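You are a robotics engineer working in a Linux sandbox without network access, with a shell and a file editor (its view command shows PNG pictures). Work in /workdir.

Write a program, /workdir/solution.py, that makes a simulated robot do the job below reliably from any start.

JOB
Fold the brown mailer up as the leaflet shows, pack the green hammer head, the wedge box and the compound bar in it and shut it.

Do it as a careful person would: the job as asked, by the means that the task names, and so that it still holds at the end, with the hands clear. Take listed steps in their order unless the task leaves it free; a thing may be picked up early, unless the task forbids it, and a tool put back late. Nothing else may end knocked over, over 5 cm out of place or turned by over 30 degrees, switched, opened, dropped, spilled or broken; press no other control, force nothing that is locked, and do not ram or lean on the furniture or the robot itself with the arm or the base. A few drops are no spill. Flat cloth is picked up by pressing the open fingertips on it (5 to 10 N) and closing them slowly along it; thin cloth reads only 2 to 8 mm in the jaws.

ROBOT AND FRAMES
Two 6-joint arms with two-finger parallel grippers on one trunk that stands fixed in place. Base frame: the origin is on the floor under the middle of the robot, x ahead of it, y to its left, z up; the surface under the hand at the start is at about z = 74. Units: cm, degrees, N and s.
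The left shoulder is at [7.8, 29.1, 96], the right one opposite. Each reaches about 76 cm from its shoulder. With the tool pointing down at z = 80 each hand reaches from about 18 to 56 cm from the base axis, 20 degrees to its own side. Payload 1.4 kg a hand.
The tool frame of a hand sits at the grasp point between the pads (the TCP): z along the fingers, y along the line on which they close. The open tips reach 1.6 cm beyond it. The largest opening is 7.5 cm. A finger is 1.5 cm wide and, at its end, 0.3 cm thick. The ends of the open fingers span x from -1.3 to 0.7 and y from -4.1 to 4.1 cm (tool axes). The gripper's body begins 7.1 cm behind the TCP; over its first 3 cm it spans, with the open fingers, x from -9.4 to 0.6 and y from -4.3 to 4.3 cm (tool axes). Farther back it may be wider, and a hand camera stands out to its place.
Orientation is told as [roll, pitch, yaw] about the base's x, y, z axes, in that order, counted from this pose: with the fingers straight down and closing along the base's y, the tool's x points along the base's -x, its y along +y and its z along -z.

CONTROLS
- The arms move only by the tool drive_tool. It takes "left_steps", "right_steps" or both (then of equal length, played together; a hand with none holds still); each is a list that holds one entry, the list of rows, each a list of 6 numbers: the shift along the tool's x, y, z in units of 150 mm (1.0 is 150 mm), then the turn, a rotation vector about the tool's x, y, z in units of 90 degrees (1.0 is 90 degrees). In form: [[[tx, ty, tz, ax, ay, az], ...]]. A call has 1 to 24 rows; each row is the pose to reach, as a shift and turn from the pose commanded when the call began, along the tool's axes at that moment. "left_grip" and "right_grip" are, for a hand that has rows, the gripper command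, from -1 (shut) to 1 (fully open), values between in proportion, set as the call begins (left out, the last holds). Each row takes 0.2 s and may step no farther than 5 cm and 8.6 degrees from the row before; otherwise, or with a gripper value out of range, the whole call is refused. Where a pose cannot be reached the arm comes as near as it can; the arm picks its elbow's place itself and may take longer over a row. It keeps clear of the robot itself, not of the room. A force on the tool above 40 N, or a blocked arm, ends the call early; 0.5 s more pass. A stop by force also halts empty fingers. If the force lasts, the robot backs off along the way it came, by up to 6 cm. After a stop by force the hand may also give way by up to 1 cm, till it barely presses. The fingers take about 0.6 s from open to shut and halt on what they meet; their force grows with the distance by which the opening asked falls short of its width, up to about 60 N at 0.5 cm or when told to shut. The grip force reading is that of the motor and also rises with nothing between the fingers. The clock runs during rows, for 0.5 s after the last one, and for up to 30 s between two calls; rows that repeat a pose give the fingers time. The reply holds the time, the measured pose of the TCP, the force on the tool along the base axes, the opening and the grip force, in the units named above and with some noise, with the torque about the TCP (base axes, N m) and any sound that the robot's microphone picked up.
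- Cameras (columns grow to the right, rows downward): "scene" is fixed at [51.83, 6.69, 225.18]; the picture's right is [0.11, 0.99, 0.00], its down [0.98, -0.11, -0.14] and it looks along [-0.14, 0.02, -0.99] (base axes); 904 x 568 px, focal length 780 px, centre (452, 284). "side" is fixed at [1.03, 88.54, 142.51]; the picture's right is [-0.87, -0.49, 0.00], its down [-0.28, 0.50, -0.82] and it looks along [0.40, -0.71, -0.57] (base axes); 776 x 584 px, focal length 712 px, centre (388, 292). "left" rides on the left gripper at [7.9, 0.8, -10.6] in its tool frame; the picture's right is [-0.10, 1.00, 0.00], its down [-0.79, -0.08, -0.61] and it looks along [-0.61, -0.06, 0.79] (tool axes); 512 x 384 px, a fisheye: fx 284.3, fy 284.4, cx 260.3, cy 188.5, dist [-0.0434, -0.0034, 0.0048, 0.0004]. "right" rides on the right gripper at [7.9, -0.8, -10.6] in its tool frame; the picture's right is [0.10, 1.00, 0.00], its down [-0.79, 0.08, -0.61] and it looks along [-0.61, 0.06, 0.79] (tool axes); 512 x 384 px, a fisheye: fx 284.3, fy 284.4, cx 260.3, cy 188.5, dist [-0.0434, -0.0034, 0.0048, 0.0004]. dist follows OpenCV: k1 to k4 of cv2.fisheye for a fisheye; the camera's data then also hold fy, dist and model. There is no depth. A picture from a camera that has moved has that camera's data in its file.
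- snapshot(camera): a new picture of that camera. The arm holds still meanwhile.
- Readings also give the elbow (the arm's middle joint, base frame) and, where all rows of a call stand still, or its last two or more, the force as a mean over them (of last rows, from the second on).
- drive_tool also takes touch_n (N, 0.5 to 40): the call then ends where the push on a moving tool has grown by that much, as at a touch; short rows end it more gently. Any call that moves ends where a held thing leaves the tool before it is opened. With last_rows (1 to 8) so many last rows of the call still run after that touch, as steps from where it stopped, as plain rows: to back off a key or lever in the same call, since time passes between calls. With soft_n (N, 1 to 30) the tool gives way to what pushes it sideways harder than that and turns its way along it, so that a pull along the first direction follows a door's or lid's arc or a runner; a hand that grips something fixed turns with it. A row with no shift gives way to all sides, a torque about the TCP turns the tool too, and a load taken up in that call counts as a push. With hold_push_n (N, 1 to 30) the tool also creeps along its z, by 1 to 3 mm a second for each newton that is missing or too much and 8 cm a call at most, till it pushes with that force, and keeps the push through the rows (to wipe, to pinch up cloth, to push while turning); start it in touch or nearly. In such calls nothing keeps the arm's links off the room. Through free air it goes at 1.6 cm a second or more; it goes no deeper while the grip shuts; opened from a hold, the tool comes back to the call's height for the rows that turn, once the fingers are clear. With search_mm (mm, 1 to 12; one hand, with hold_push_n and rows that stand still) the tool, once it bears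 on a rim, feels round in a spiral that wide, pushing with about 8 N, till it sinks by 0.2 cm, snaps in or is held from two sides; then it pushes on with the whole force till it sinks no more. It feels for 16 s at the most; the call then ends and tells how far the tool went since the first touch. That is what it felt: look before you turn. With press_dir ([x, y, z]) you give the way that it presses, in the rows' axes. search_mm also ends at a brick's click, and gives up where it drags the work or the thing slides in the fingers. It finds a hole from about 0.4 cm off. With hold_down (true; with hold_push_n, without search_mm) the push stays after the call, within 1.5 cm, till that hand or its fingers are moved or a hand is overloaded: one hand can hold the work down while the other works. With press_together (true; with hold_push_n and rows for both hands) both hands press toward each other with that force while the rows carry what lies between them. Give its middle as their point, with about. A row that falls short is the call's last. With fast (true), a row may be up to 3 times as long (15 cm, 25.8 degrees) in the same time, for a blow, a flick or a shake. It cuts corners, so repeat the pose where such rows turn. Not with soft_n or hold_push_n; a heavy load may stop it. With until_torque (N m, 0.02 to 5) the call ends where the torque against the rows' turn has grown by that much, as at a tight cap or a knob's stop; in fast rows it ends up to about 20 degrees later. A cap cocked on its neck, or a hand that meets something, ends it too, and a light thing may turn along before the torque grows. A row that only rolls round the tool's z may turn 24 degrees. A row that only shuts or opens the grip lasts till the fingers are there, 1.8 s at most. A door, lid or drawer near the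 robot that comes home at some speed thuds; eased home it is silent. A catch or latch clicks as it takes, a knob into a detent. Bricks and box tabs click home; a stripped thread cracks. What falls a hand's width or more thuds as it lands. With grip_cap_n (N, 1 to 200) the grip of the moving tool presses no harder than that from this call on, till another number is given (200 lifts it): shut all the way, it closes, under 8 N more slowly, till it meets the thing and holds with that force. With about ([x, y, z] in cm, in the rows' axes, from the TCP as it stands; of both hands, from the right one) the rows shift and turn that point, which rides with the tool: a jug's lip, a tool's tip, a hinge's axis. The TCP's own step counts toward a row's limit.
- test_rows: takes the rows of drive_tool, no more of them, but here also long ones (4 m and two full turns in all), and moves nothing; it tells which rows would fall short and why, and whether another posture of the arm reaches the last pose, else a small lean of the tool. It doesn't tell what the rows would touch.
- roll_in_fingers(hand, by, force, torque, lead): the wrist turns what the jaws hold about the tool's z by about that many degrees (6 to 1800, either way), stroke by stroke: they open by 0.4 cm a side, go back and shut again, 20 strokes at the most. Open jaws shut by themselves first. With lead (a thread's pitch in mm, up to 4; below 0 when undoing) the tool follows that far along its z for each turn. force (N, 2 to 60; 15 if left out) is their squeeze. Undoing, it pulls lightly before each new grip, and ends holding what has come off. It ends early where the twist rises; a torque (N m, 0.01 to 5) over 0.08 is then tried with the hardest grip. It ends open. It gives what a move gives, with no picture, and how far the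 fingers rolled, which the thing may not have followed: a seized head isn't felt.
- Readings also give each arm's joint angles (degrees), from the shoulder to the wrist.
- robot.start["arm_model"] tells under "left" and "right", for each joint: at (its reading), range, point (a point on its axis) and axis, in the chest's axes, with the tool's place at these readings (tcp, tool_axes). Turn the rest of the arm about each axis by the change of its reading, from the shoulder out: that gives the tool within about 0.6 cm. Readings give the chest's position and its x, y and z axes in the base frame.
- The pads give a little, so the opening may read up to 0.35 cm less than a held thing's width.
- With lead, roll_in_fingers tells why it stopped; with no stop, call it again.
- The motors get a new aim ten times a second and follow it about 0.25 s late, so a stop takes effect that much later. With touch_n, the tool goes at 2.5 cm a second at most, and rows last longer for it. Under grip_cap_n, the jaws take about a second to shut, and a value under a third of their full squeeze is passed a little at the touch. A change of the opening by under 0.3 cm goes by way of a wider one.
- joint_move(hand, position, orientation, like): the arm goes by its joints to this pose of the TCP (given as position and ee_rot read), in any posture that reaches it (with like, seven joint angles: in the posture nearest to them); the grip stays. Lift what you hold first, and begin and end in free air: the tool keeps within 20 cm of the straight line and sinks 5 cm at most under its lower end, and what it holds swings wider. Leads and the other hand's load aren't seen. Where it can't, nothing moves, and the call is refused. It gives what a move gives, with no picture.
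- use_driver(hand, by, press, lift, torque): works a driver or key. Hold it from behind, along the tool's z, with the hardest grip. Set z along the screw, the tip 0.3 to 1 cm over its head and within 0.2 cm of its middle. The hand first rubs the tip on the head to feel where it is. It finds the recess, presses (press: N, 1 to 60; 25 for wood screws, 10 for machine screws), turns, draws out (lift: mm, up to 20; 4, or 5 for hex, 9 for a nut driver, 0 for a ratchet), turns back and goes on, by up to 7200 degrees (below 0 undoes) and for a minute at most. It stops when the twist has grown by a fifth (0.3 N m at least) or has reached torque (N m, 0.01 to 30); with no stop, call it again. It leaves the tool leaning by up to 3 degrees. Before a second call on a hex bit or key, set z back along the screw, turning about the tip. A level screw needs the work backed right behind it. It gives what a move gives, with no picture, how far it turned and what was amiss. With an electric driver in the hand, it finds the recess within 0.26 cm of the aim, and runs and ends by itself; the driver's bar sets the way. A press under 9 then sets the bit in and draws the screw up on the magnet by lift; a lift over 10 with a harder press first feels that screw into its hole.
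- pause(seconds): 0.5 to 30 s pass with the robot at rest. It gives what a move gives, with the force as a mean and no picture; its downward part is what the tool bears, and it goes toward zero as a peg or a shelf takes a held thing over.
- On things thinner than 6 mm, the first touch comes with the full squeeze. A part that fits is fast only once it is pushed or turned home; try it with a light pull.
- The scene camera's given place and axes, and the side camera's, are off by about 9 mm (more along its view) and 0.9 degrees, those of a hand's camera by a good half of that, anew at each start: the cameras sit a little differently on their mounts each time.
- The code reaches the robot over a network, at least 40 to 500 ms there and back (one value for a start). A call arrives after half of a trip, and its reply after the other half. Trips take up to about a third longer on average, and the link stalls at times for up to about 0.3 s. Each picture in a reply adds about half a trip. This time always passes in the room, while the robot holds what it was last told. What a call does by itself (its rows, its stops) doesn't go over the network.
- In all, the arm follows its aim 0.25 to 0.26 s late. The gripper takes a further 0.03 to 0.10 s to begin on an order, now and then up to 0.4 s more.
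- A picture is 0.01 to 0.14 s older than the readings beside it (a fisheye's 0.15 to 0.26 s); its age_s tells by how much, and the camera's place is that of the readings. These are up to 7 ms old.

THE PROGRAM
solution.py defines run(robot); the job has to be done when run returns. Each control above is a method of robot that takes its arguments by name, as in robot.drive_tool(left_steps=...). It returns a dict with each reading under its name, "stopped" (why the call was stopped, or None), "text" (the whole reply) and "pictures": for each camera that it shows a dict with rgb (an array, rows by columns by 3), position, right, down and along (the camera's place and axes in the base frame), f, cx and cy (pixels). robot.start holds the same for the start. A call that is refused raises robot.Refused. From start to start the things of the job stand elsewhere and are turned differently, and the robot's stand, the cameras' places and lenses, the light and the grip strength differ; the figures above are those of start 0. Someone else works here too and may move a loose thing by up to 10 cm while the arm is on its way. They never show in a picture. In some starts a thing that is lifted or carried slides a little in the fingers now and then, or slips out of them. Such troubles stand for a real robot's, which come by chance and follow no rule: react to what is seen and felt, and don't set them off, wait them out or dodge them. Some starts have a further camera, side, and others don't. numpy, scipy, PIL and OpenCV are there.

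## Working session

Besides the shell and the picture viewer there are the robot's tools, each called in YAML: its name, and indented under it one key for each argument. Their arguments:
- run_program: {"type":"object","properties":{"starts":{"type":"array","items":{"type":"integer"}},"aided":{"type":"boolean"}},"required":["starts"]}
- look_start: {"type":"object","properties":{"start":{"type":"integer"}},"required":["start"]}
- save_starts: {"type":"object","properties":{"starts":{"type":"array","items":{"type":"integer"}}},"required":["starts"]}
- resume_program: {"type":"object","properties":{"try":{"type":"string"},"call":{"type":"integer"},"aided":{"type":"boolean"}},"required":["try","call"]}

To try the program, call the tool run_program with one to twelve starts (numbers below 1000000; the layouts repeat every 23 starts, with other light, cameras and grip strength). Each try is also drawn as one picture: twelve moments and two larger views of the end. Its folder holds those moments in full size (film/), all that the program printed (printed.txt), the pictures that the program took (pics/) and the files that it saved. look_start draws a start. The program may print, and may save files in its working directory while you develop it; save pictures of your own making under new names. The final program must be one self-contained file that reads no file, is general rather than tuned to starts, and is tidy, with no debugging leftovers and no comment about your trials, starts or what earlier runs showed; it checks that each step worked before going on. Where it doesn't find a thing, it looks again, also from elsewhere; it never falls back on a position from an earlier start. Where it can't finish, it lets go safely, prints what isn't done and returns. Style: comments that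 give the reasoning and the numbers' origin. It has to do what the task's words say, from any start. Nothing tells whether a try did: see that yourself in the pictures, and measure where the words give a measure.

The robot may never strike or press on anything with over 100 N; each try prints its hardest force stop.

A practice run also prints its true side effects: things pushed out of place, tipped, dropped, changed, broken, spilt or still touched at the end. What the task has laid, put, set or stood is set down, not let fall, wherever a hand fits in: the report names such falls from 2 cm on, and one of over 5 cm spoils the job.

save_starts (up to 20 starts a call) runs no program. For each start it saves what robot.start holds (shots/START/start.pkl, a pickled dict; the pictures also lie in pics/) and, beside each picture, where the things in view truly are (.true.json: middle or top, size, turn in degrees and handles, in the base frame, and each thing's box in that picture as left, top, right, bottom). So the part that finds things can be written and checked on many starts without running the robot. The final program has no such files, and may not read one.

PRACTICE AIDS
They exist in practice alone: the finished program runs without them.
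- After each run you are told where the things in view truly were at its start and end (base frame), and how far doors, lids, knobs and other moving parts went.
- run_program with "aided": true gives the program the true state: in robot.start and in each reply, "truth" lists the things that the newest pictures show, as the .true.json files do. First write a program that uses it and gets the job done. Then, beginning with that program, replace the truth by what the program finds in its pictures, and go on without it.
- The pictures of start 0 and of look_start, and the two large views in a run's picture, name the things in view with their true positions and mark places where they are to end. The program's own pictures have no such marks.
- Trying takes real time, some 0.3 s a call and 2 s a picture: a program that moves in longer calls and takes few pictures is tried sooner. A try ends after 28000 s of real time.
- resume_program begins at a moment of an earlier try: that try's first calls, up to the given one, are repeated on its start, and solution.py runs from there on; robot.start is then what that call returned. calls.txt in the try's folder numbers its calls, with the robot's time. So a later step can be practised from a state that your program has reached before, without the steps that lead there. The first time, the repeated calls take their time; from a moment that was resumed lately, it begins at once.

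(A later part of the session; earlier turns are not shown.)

```bash
cd /workdir && ls && ls runs src && wc -l src/*.py *.py
```

```text
cal1.pkl
cal1.py
cal2.py
cal3.py
cal4.pkl
cal4.py
dry.py
e1.py
e_front.py
e_lib.py
gapl.py
geo0.py
mk0.py
pics
plan.py
runs
self1.py
self2.py
selfmodel.pkl
shots
show.py
solution.py
src
start0
stiff.py
t.py
tools.py
twin.py
v
runs:
003_start6
004_start18
004_start6
004_start7
005_start6
006_start6
007_start6
008_start6
009_start6
010_start6
011_start6
012_start7
013_start18
013_start6
013_start7
014_start18
015_start18
015_start6
016_start18
017_start18

src:
arm.py
dev0.py
gap.py
kin.py
  121 src/arm.py
   50 src/dev0.py
   29 src/gap.py
   67 src/kin.py
   57 cal1.py
   43 cal2.py
   33 cal3.py
   28 cal4.py
   17 dry.py
   28 e1.py
   44 e_front.py
   41 e_lib.py
   17 gapl.py
   20 geo0.py
   12 mk0.py
   29 plan.py
   24 self1.py
   43 self2.py
   15 show.py
  338 solution.py
   20 stiff.py
   10 t.py
   22 tools.py
  141 twin.py
 1249 total
```

```bash
cd /workdir && cat src/kin.py src/arm.py src/gap.py src/dev0.py e_lib.py e1.py mk0.py
```

```text
import numpy as np
from scipy.spatial.transform import Rotation

DOWN = np.diag([-1.0, 1.0, -1.0])
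SIGN = {"left": 1.0, "right": -1.0}
Q_LOW = np.array([-148.0, -88, 2, -88, 2, -118])
Q_HIGH = np.array([173.0, 118, 175, 88, 178, 118])
Q_HOME = np.array([0.0, 0, 90, 0, 90, 0])


def turn(axis, degrees):
    axis = np.asarray(axis, float)
    x, y, z = axis / np.linalg.norm(axis)
    k = np.array([[0, -z, y], [z, 0, -x], [-y, x, 0]])
    a = np.radians(degrees)
    return np.eye(3) + np.sin(a) * k + (1 - np.cos(a)) * k @ k


def from_rpy(rpy):
    return Rotation.from_euler("xyz", rpy, degrees=True).as_matrix() @ DOWN


def to_rpy(R):
    return Rotation.from_matrix(R @ DOWN).as_euler("xyz", degrees=True)


def chain(hand, q):
    s = SIGN[hand]
    y = 30 * s
    points = np.array([[6, y, 91.9], [8, y, 96], [8, y, 122.4], [32.5, y, 128.4], [39.9, y, 128.4], [43.43, y, 128.4]])
    axes = np.array([[0, 0, -s], [0, 1, 0], [0, 1, 0], [0, 1, 0], [0, 0, s], [-s, 0, 0]])
    R, t = np.eye(3), np.zeros(3)
    P, A = [], []
    for p, a, d in zip(points, axes, np.asarray(q) - Q_HOME):
        P.append(R @ p + t)
        A.append(R @ a)
        r = turn(a, d)
        t = t + R @ (p - r @ p)
        R = R @ r
    return R @ [56.53, y, 124.0] + t, R @ np.array([[0, 0, 1.0], [0, 1, 0], [-1, 0, 0]]), np.array(P), np.array(A)


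def joints_for(hand, p, R):
    s = SIGN[hand]
    w = p - R @ [4.4, 0, 16.63] - [6, 30 * s, 96]
    az = np.degrees(np.arctan2(w[1], w[0]))
    M = turn([0, 0, 1], -az) @ R
    z = M[:, 2]
    swing = np.degrees(np.arcsin(np.clip(z[1], -1, 1)))
    pitch = np.degrees(np.arctan2(-z[2], z[0]))
    N = turn([0, 0, 1], -swing) @ turn([0, 1, 0], -pitch) @ M
    roll = np.degrees(np.arctan2(N[2, 1], N[1, 1]))
    r = np.hypot(w[0], w[1]) - 2 - 7.4 * np.cos(np.radians(pitch))
    h = w[2] + 7.4 * np.sin(np.radians(pitch))
    a, b, d = 26.4, np.hypot(24.5, 6), np.hypot(r, h)
    if d >= a + b or d < 2:
        return None
    q2 = 90 - np.degrees(np.arctan2(h, r) + np.arccos((a * a + d * d - b * b) / (2 * a * d)))
    q3 = 180 - np.degrees(np.arccos((a * a + b * b - d * d) / (2 * a * b)) - np.arctan2(6, 24.5))
    return np.array([-s * az, q2, q3, pitch - q2 - q3 + 90, 90 + s * swing, -s * roll])


def margin(hand, p, R):
    q = joints_for(hand, p, R)
    if q is None:
        return -99.0
    return min((q - Q_LOW).min(), (Q_HIGH - q).min(), q[2] - 20)


UP = np.array([0.0, 0.0, 1.0])
RAD = np.pi / 180
TABLE = 74.0
OTHER = {"left": "right", "right": "left"}
TIP = {"left": np.array([-0.1, 0, 1.45]), "right": np.array([-0.1, 0, 1.58])}
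STIFFNESS = np.array([72, 72, 72, 13, 12, 10]) * RAD
SAG = np.array([0, 0.04, 0.04, 0.3, 0.3, 0])


def unit(v):
    v = np.asarray(v, float)
    return v / np.linalg.norm(v)


def spin(rotvec):
    angle = np.linalg.norm(rotvec)
    return turn(rotvec, angle) if angle > 1e-9 else np.eye(3)


def rotvec(R):
    return Rotation.from_matrix(R).as_rotvec(degrees=True)


def sag(hand, q):
    p, R, P, A = chain(hand, q)
    masses = [(1.4, (P[1] + P[2]) / 2), (1.0, (P[2] + P[3]) / 2), (0.45, 0.2 * P[3] + 0.8 * P[4] + 5 * SIGN[hand] * A[4]),
              (0.4, P[5]), (0.7, p + R @ [-4.2, 0, -9.5])]
    torque = np.zeros(6)
    for k, (m, c) in enumerate(masses, 2):
        r = c - P[:k]
        torque[:k] += 0.0981 * m * (r[:, 0] * A[:k, 1] - r[:, 1] * A[:k, 0])
    return SAG * torque


class Arm:
    def __init__(self, hand):
        self.hand = hand
        self.fix = np.zeros(17)
        self.foot = np.array([6, 30 * SIGN[hand], 91.9])
        self.order = None

    def real(self, p, R):
        q = joints_for(self.hand, p, R)
        p, R, _, _ = chain(self.hand, q + self.fix[:6] + sag(self.hand, q))
        B = spin([*self.fix[15:17], 0])
        return self.foot + self.fix[12:15] + B @ (p - self.foot), B @ R

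    def read(self, p, R, push=None):
        B = spin([*self.fix[15:17], 0]).T
        q = joints_for(self.hand, self.foot + B @ (p - self.foot - self.fix[12:15]), B @ R)
        if q is None:
            raise ValueError(f"out of reach {self.hand} {p}")
        q = q - self.fix[:6] - sag(self.hand, q)
        if push is not None:
            p, R, P, A = chain(self.hand, q)
            q = q + np.cross(A, p + R @ TIP[self.hand] - P) @ push / 100 / STIFFNESS
        if (q < Q_LOW).any() or (q > Q_HIGH).any():
            print("LIMIT", self.hand, p.round(1), q.round(0))
        return chain(self.hand, q)[:2]


class Rig:
    def __init__(self, robot):
        self.robot = robot
        self.last = robot.start
        self.arm = {h: Arm(h) for h in SIGN}
        for h in SIGN:
            self.arm[h].order = self.reading(h)

    def reading(self, h):
        return np.array(self.last[h + "_position"]), from_rpy(self.last[h + "_ee_rot"])

    def tip(self, h):
        p, R = self.arm[h].real(*self.reading(h))
        return p + R @ TIP[h], R

    def aim(self, h):
        return self.arm[h].aim

    def jump(self, h, pose):
        p, R = self.arm[h].read(pose[0] - pose[1] @ TIP[h], pose[1])
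        self.last = self.robot.joint_move(hand=h, position=p.tolist(), orientation=to_rpy(R).tolist())
        self.arm[h].order = p, R
        self.arm[h].aim = (*pose[:2], np.zeros(3))

    def move(self, paths, step=2.0, width=None, rest=0, **options):
        paths = {h: [self.aim(h)] + list(path) for h, path in paths.items()}
        poses = {h: [] for h in paths}
        for k in range(1, max(map(len, paths.values()))):
            legs = {h: (path[min(k - 1, len(path) - 1)], path[min(k, len(path) - 1)]) for h, path in paths.items()}
            n = max(max(np.linalg.norm(b[0] - a[0]) / step, np.linalg.norm(rotvec(b[1] @ a[1].T)) / 7.5 + np.linalg.norm(b[2] - a[2]) / 6) for a, b in legs.values())
            n = max(1, int(np.ceil(n - 0.05)))
            for h, (a, b) in legs.items():
                w = rotvec(b[1] @ a[1].T)
                for t in np.arange(1, n + 1) / n:
                    R = spin(w * t) @ a[1]
                    poses[h].append(self.arm[h].read(a[0] + t * (b[0] - a[0]) - R @ TIP[h], R, a[2] + t * (b[2] - a[2])))
                self.arm[h].aim = b
        for h in poses:
            poses[h] += [poses[h][-1] if poses[h] else self.arm[h].order] * rest
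        count = max(map(len, poses.values()))
        for first in range(0, count, 24):
            call = dict(options)
            for h in poses:
                p0, R0 = self.arm[h].order
                part = poses[h][first:first + 24]
                call[h + "_steps"] = [[np.r_[R0.T @ (p - p0) / 15, rotvec(R0.T @ R) / 90].tolist() for p, R in part]]
                self.arm[h].order = part[-1]
                w = width.get(h) if isinstance(width, dict) else width
                if w is not None:
                    call[h + "_grip"] = w / 3.75 - 1
            self.last = self.robot.drive_tool(**call)
            if self.last["stopped"] or "out of reach" in self.last["text"]:
                raise RuntimeError(self.last["stopped"])
                for h in poses:
                    self.arm[h].order = self.reading(h)
                    self.arm[h].aim = (*self.tip(h), np.zeros(3))
                return False
        return True

CAP=[(0,[0,1,1.3],[-1,4,-7],.5),(0,[0,-1,1.3],[-1,-4,-7],.5),(0,[0,1,1.3],[-9,4,-5.5],.5),(0,[0,-1,1.3],[-9,-4,-5.5],.5),
(0,[-8.4,2.7,-8.2],[-8.4,-2.7,-8.2],1.7),(0,[-1,2.8,-8.6],[-1,-2.8,-8.6],1.7),(0,[-4.6,0,-10],[-4.6,0,-15],3.1),(0,[9,1,-12],[9,-1,-12],1.6),(0,[0,0,-12],[8,0,-12],.7),
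(1,[2,0,-1],[0,0,2],2.9),(2,[5.2,0,4.3],[7.6,0,7.3],3.6),(2,[2.1,0,3.9],[7.4,0,3.5],2.35),(2,[.4,-1.8,.5],[.4,1.8,.5],3.6),(3,[5,0,3.4],[25.2,0,.3],4.06),(4,[0,0,0],[26,0,0],5.2)]
LK=np.array([c[0] for c in CAP]);CX=np.array([[*c[1],*c[2],c[3]] for c in CAP],float)
def caps(h,q):
    p,R,P,A=chain(h,q);s=SIGN[h]
    def fr(a,b,y):
        x=(b-a)/np.linalg.norm(b-a);return np.stack([x,y,np.cross(x,y)],1)
    x5=R[:,2];z5=A[4]*s
    F=[(p,R),(P[4],np.stack([x5,np.cross(z5,x5),z5],1)),(P[3],fr(P[3],P[4],A[3])),(P[2],fr(P[2],P[3],A[3])),(P[1],fr(P[1],P[2],A[3]))]
    o=np.array([F[k][0] for k in LK]);M=np.array([F[k][1] for k in LK])
    return o+np.einsum('kij,kj->ki',M,CX[:,:3]),o+np.einsum('kij,kj->ki',M,CX[:,3:6])
def segd(a,b,c,d):
    u=b-a;v=d-c;w=a-c;A=(u*u).sum(-1)+1e-9;B=(u*v).sum(-1);C=(v*v).sum(-1)+1e-9;D=(u*w).sum(-1);E=(v*w).sum(-1)
    s=np.clip((B*E-C*D)/(A*C-B*B+1e-9),0,1);t=np.clip((B*s+E)/C,0,1);s=np.clip((B*t-D)/A,0,1)
    return np.linalg.norm(w+s[...,None]*u-t[...,None]*v,axis=-1)
def gaps(Q):
    (a,b),(c,d)=E=[caps(h,Q[h]) for h in SIGN];r=CX[:,6]
    g=segd(a[:,None],b[:,None],c[None],d[None])-r[:,None]-r;hh=np.outer(LK==0,LK==0)
    out={'arm':g[~hh].min(),'hand':g[hh].min()}
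    for h,(a,b) in zip(SIGN,E):
        p=(a+np.linspace(0,1,5)[:,None,None]*(b-a))[:,:-2]
        g1=np.hypot(np.maximum(p[...,0]-16,0),np.maximum(p[...,2]-89.2,0));g2=np.hypot(p[...,0]+1,p[...,1])-3
        g3=np.sqrt((p[...,0]-5)**2+(abs(p[...,1])-30)**2+np.maximum(abs(p[...,2]-90)-6,0)**2)-6
        own=(segd(a[:9,None],b[:9,None],a[None,-2:],b[None,-2:])-r[:9,None]-r[-2:]).min()
        out['body'+h[0]]=min((np.minimum(np.minimum(g1,g2),g3)-r[:-2]).min(),own+2)
        out['lim'+h[0]]=min((Q[h]-Q_LOW).min(),(Q_HIGH-Q[h]).min())
    return out

import pickle,time
np.set_printoptions(precision=2,suppress=True,linewidth=200)
def ori(z,x):
    z=unit(z);x=unit(np.array(x,float)-z*(z@np.array(x,float)));return np.stack([x,np.cross(z,x),z],1)
def lean(az,tilt,xaz):
    "tool tilted so that it points towards azimuth az; camera side towards xaz"
    return turn([np.sin(az*RAD),-np.cos(az*RAD),0],tilt)@turn(UP,xaz-180)@DOWN
class Dev(Rig):
    def __init__(s,robot):
        super().__init__(robot);s.ang={};s.ims=[]
        s.twin=not isinstance(robot,Spy)
        if s.twin: SAG[:]=0;TIP['left'][2]=TIP['right'][2]=1.55
        c=robot.snapshot(camera='scene')['pictures']['scene']['position']
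        s.n=min(FIXES,key=lambda n:np.linalg.norm(np.array(FIXES[n]['cam'])-c))
        for h in SIGN: s.arm[h].fix=np.array(FIXES[s.n][h])*(not s.twin);s.arm[h].aim=(*s.tip(h),np.zeros(3))
        s.look(None)
    def look(s,tag,cams=('scene','side'),keep=('side',)):
        seen={}
        for c in cams:
            r=s.robot.snapshot(camera=c)
            if tag and c in keep: s.ims.append((tag,c,r['pictures'][c],s.c))
            for t in r['truth']:
                if t['name']=='brown mailer': s.c=np.array([*t['centre'][:2],TABLE]);s.yaw=t['yaw'];s.B=turn(UP,t['yaw']);s.tilt=t['tilt']
                elif 'now' in t: seen[''.join(w[0] for w in t['name'].split()[2:])]=t['now']
        s.ang.update(seen)
        if tag: print(tag,'t',s.last['clock'],s.c[:2],s.yaw,s.tilt,' '.join('%s=%g'%(k,v) for k,v in sorted(seen.items()) if abs(v)>.9),'\n      '+s.robot.report() if s.twin else '')
    def P(s,p,R,F=(0,0,0)): return s.c+s.B@np.array(p,float),s.B@R,s.B@np.array(F,float)
    def go(s,h,pts,R=None,say=None,F=(0,0,0),**kw):
        s.move({h:[s.P(p,R,F) if R is not None else s.P(*p) for p in pts]},**kw)
        if say: print('  ',say,h[0],'aim',s.B.T@(s.aim(h)[0]-s.c),'tip',s.B.T@(s.tip(h)[0]-s.c),'F',s.B.T@s.last[h+'_ft_force'],s.last[h+'_gripper_width'])
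    def say(s,tag,*hs):
        for h in hs: print('  ',tag,h[0],'aim',s.B.T@(s.aim(h)[0]-s.c),'tip',s.B.T@(s.tip(h)[0]-s.c),'dR',s.B.T@rotvec(s.tip(h)[1]@s.aim(h)[1].T),'F',s.B.T@s.last[h+'_ft_force'],s.last[h+'_gripper_width'])
    def save(s): pickle.dump(s.ims,open('ims.pkl','wb'))
class Spy:
    def __init__(s,robot): s.r=robot;s.start=robot.start;s.Refused=robot.Refused;s.log=[]
    def __getattr__(s,name):
        def f(**kw):
            r=getattr(s.r,name)(**kw)
            s.log.append((name,kw,{k:v for k,v in r.items() if k!='pictures'}))
            for l in r['text'].split('\n'):
                if l and not l.startswith(('left_','right_','chest','clock','taken')) and 'joints allow' not in l and 'stops so far' not in l: print('   >>',l[:260])
            return r
        return f
def run(robot):
    spy=Spy(robot);d=Dev(spy)
    try: exp(d)
    except Exception as e:
        import traceback;print('FAIL',repr(e)[:200],[(f.name,f.lineno) for f in traceback.extract_tb(e.__traceback__)]);d.look('fail')
    finally: d.save();pickle.dump(spy.log,open('log.pkl','wb'))
A=lambda *a:np.array(a,float)
Z=np.zeros(3);L,Rt='left','right'
def park(d,h): d.jump(h,(A(28,36*SIGN[h],96),DOWN))
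def natural(h,p):
    r=p[:2]-[6,30*SIGN[h]];az=np.degrees(np.arctan2(r[1],r[0]))
    return lean(az,np.clip((np.linalg.norm(r)-40)*1.6,0,45),az+180)
SPOTS=[A(s*u,v,.3) for s in(1,-1) for u,v in((21,0),(14,0),(12.5,9.5),(12.5,-9.5),(3,-10),(5,0),(3,12),(3,20),(11,20),(4,27))]
def drag(d,c,yaw):
  for stroke in range(6):
    dy=(yaw-d.yaw+180)%360-180;dc=A(*c,74)-d.c
    if abs(dy)<4 and np.linalg.norm(dc)<1.2: return
    f=1/np.ceil(abs(dy)/60+1e-6);T=np.linspace(0,1,int(abs(dy)*f/10)+3)*f
    at=lambda p,t:d.c+dc*t+turn(UP,d.yaw+dy*t)@p
    Q={h:[(p,[joints_for(h,x+3*UP,natural(h,x)) for x in(at(p,0),at(p,f/2),at(p,f))]) for p in SPOTS if min(at(p,t)[0] for t in T)>28] for h in SIGN}
    Q={h:[(p,q) for p,q in Q[h] if all(x is not None for x in q)] for h in SIGN}
    sc,pl,pr=max(((min(3.5,min(min(gaps({L:x,Rt:y}).values()) for x,y in zip(a,b)))+np.linalg.norm(p-q)/20,p,q) for p,a in Q[L] for q,b in Q[Rt] if at(p,f/2)[1]>at(q,f/2)[1]+15),key=lambda x:x[0])
    P={L:pl,Rt:pr};pose=lambda h,t,z=0,F=0:(at(P[h],t)+z*UP,natural(h,at(P[h],t)),-F*UP)
    for h in SIGN: d.jump(h,pose(h,0,5))
    d.move({h:[pose(h,0,1),pose(h,0),pose(h,0,0,4)] for h in SIGN},width=0)
    d.say('pressed',L,Rt)
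    pull=lambda h,t:(*pose(h,t)[:2],5*(.5*unit(at(P[h],t+.01)-at(P[h],t))-UP))
    d.move({h:[pull(h,t) for t in T] for h in SIGN},step=1.5);d.say('dragged',L,Rt)
    d.move({h:[pose(h,f),pose(h,f,8)] for h in SIGN},step=3);d.look('drag')
def lift(d,h,edge,hinge,axis,out,xaz,hold,push=8,tang=2.5,to=55,n=5,w=4,tilt=10,press=4,follow=0):
    g=OTHER[h];out=unit(out);hinge=A(*hinge);e=A(*edge)
    R=lean(np.degrees(np.arctan2(-out[1],-out[0])),tilt,xaz)
    y=np.sign(R[:,1]@out)*w/2
    P=lambda p,F=Z,R=R:d.P(p-R[:,1]*y,R,F)
    d.move({h:[P(e+out*1.2+3*UP),P(e+out*1.2+.3*UP),P(e+out*1.2,-press*UP)]},width=w,step=1.5)
    H=lambda F:d.P(hold[0],hold[1],hold[2]+F)
    d.move({h:[P(e,-press*UP-2*out),P(e,-press*UP-(push+1)*out)],g:[H(Z),H(out*push*.5)]},step=1)
    d.say('push',h,g)
    path=[]
    for a in np.linspace(0,to,n+1)[1:]:
        M=turn(axis,a);p=hinge+M@(e-hinge);path.append(P(p,M@(tang*UP-push*out),turn(axis,a*follow)@R))
    d.move({h:path},step=4)
    d.say('up',h);d.look('up')
    d.move({h:[P(p+out*1.5+UP,Z,turn(axis,a*follow)@R)],g:[H(Z)]})
    d.look('let')
def press(d,h,p,R,F=15,w=0):
    p=A(*p,.3);d.move({h:[d.P(p+UP,R),d.P(p,R),d.P(p,R,-F*UP)]},width=w);return p,R,-F*UP
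def wall(d,a,r=3,u=-4):
    return d.P(A(u,-6.15-r*np.cos(a*RAD),.14+r*np.sin(a*RAD)),lean(90,min(30 if r<5 else 15,90-a),180))
def exp(d):
    park(d,L);park(d,Rt);drag(d,(40,0),-135)
    Rh=lean(-120,30,-30)
    d.jump(L,d.P(A(-1,-12,6),lean(90,10,180)));d.jump(Rt,d.P(A(-1,4,5),Rh))
    hold=press(d,Rt,(-1,4),Rh)
    for push in {6:(5,8,11),7:(5,8,11),18:(8,11,5)}[d.n]:
        lift(d,L,(-2,-12.85,0),(0,-6.15,0),(-1,0,0),(0,-1,0),180,hold,push=push)
        if d.ang['fw']>20:break
    d.move({Rt:[d.P(hold[0],Rh),d.P(A(14,20,10),Rh)]},step=4)
    if d.ang['fw']>20:
        d.move({L:[wall(d,d.ang['fw'],7)]},width=5);c,B=d.c,d.B
        for to,t in ((70,0),(90,0),(105,0),(105,0),(105,10),(120,0),(80,0),(60,0),(110,0)):
            a=max(60,d.ang['fw'])
            d.move({L:[wall(d,d.ang['fw'])]},width=5);d.c,d.B=c,B;d.move({L:[wall(d,a)]},width=0,rest=3)
            d.move({L:[wall(d,b) for b in np.linspace(a,to,8)]})
            if t: d.robot.pause(seconds=t);d.say('fold',L)
            d.look('at%d'%to,keep=());d.c,d.B=c,B
            d.move({L:[wall(d,to-np.sign(to-a)*12 if to>60 else 65)]},width=6,rest=3);d.look('rest')
        d.robot.pause(seconds=20);d.look('later')
    p,R,_=d.aim(L);Rh=lean(20,20,180)
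    d.move({L:[(p-R[:,2]*6,R,Z),d.P(A(4,0,9),Rh)]})
    hold=press(d,L,(4,0),Rh)
    d.move({Rt:[d.P(A(13.5,23,6),lean(-108.6,10,-18.6))]})
    for push in (5,8,3):
        lift(d,Rt,(13.3,22.8,0),(0,6.15,0),(1,0,0),(.32,.95,0),-18.6,hold,push=push,tang=1.2,to=45,n=6)
        if d.ang['bw']>15:break
import pickle,numpy as np,sys
from tools import start
Z=pickle.load(open('cal4.pkl','rb'))
ALL={}
for s in (6,7,18):
  fix={}
  for h in('left','right'):
    z=Z['runs/004_start%d'%s,h];f=np.r_[z[:6]*2,z[6:12]/2,z[12:17]]
    f[1:5]+=(z[17:21]*[.2,.2,1,1]-[.04,.04,.3,.3])*[8,5,.4,0];f[3]+=.06
    fix[h]=f.round(3).tolist()
  fix['cam']=list(map(float,start(s)['pictures']['scene']['position']));ALL[s]=fix
open('solution.py','w').write(''.join(open(f).read() for f in['src/kin.py','src/arm.py','src/gap.py','src/dev0.py']+sys.argv[1:])+'\nFIXES=%r\n'%ALL)
```

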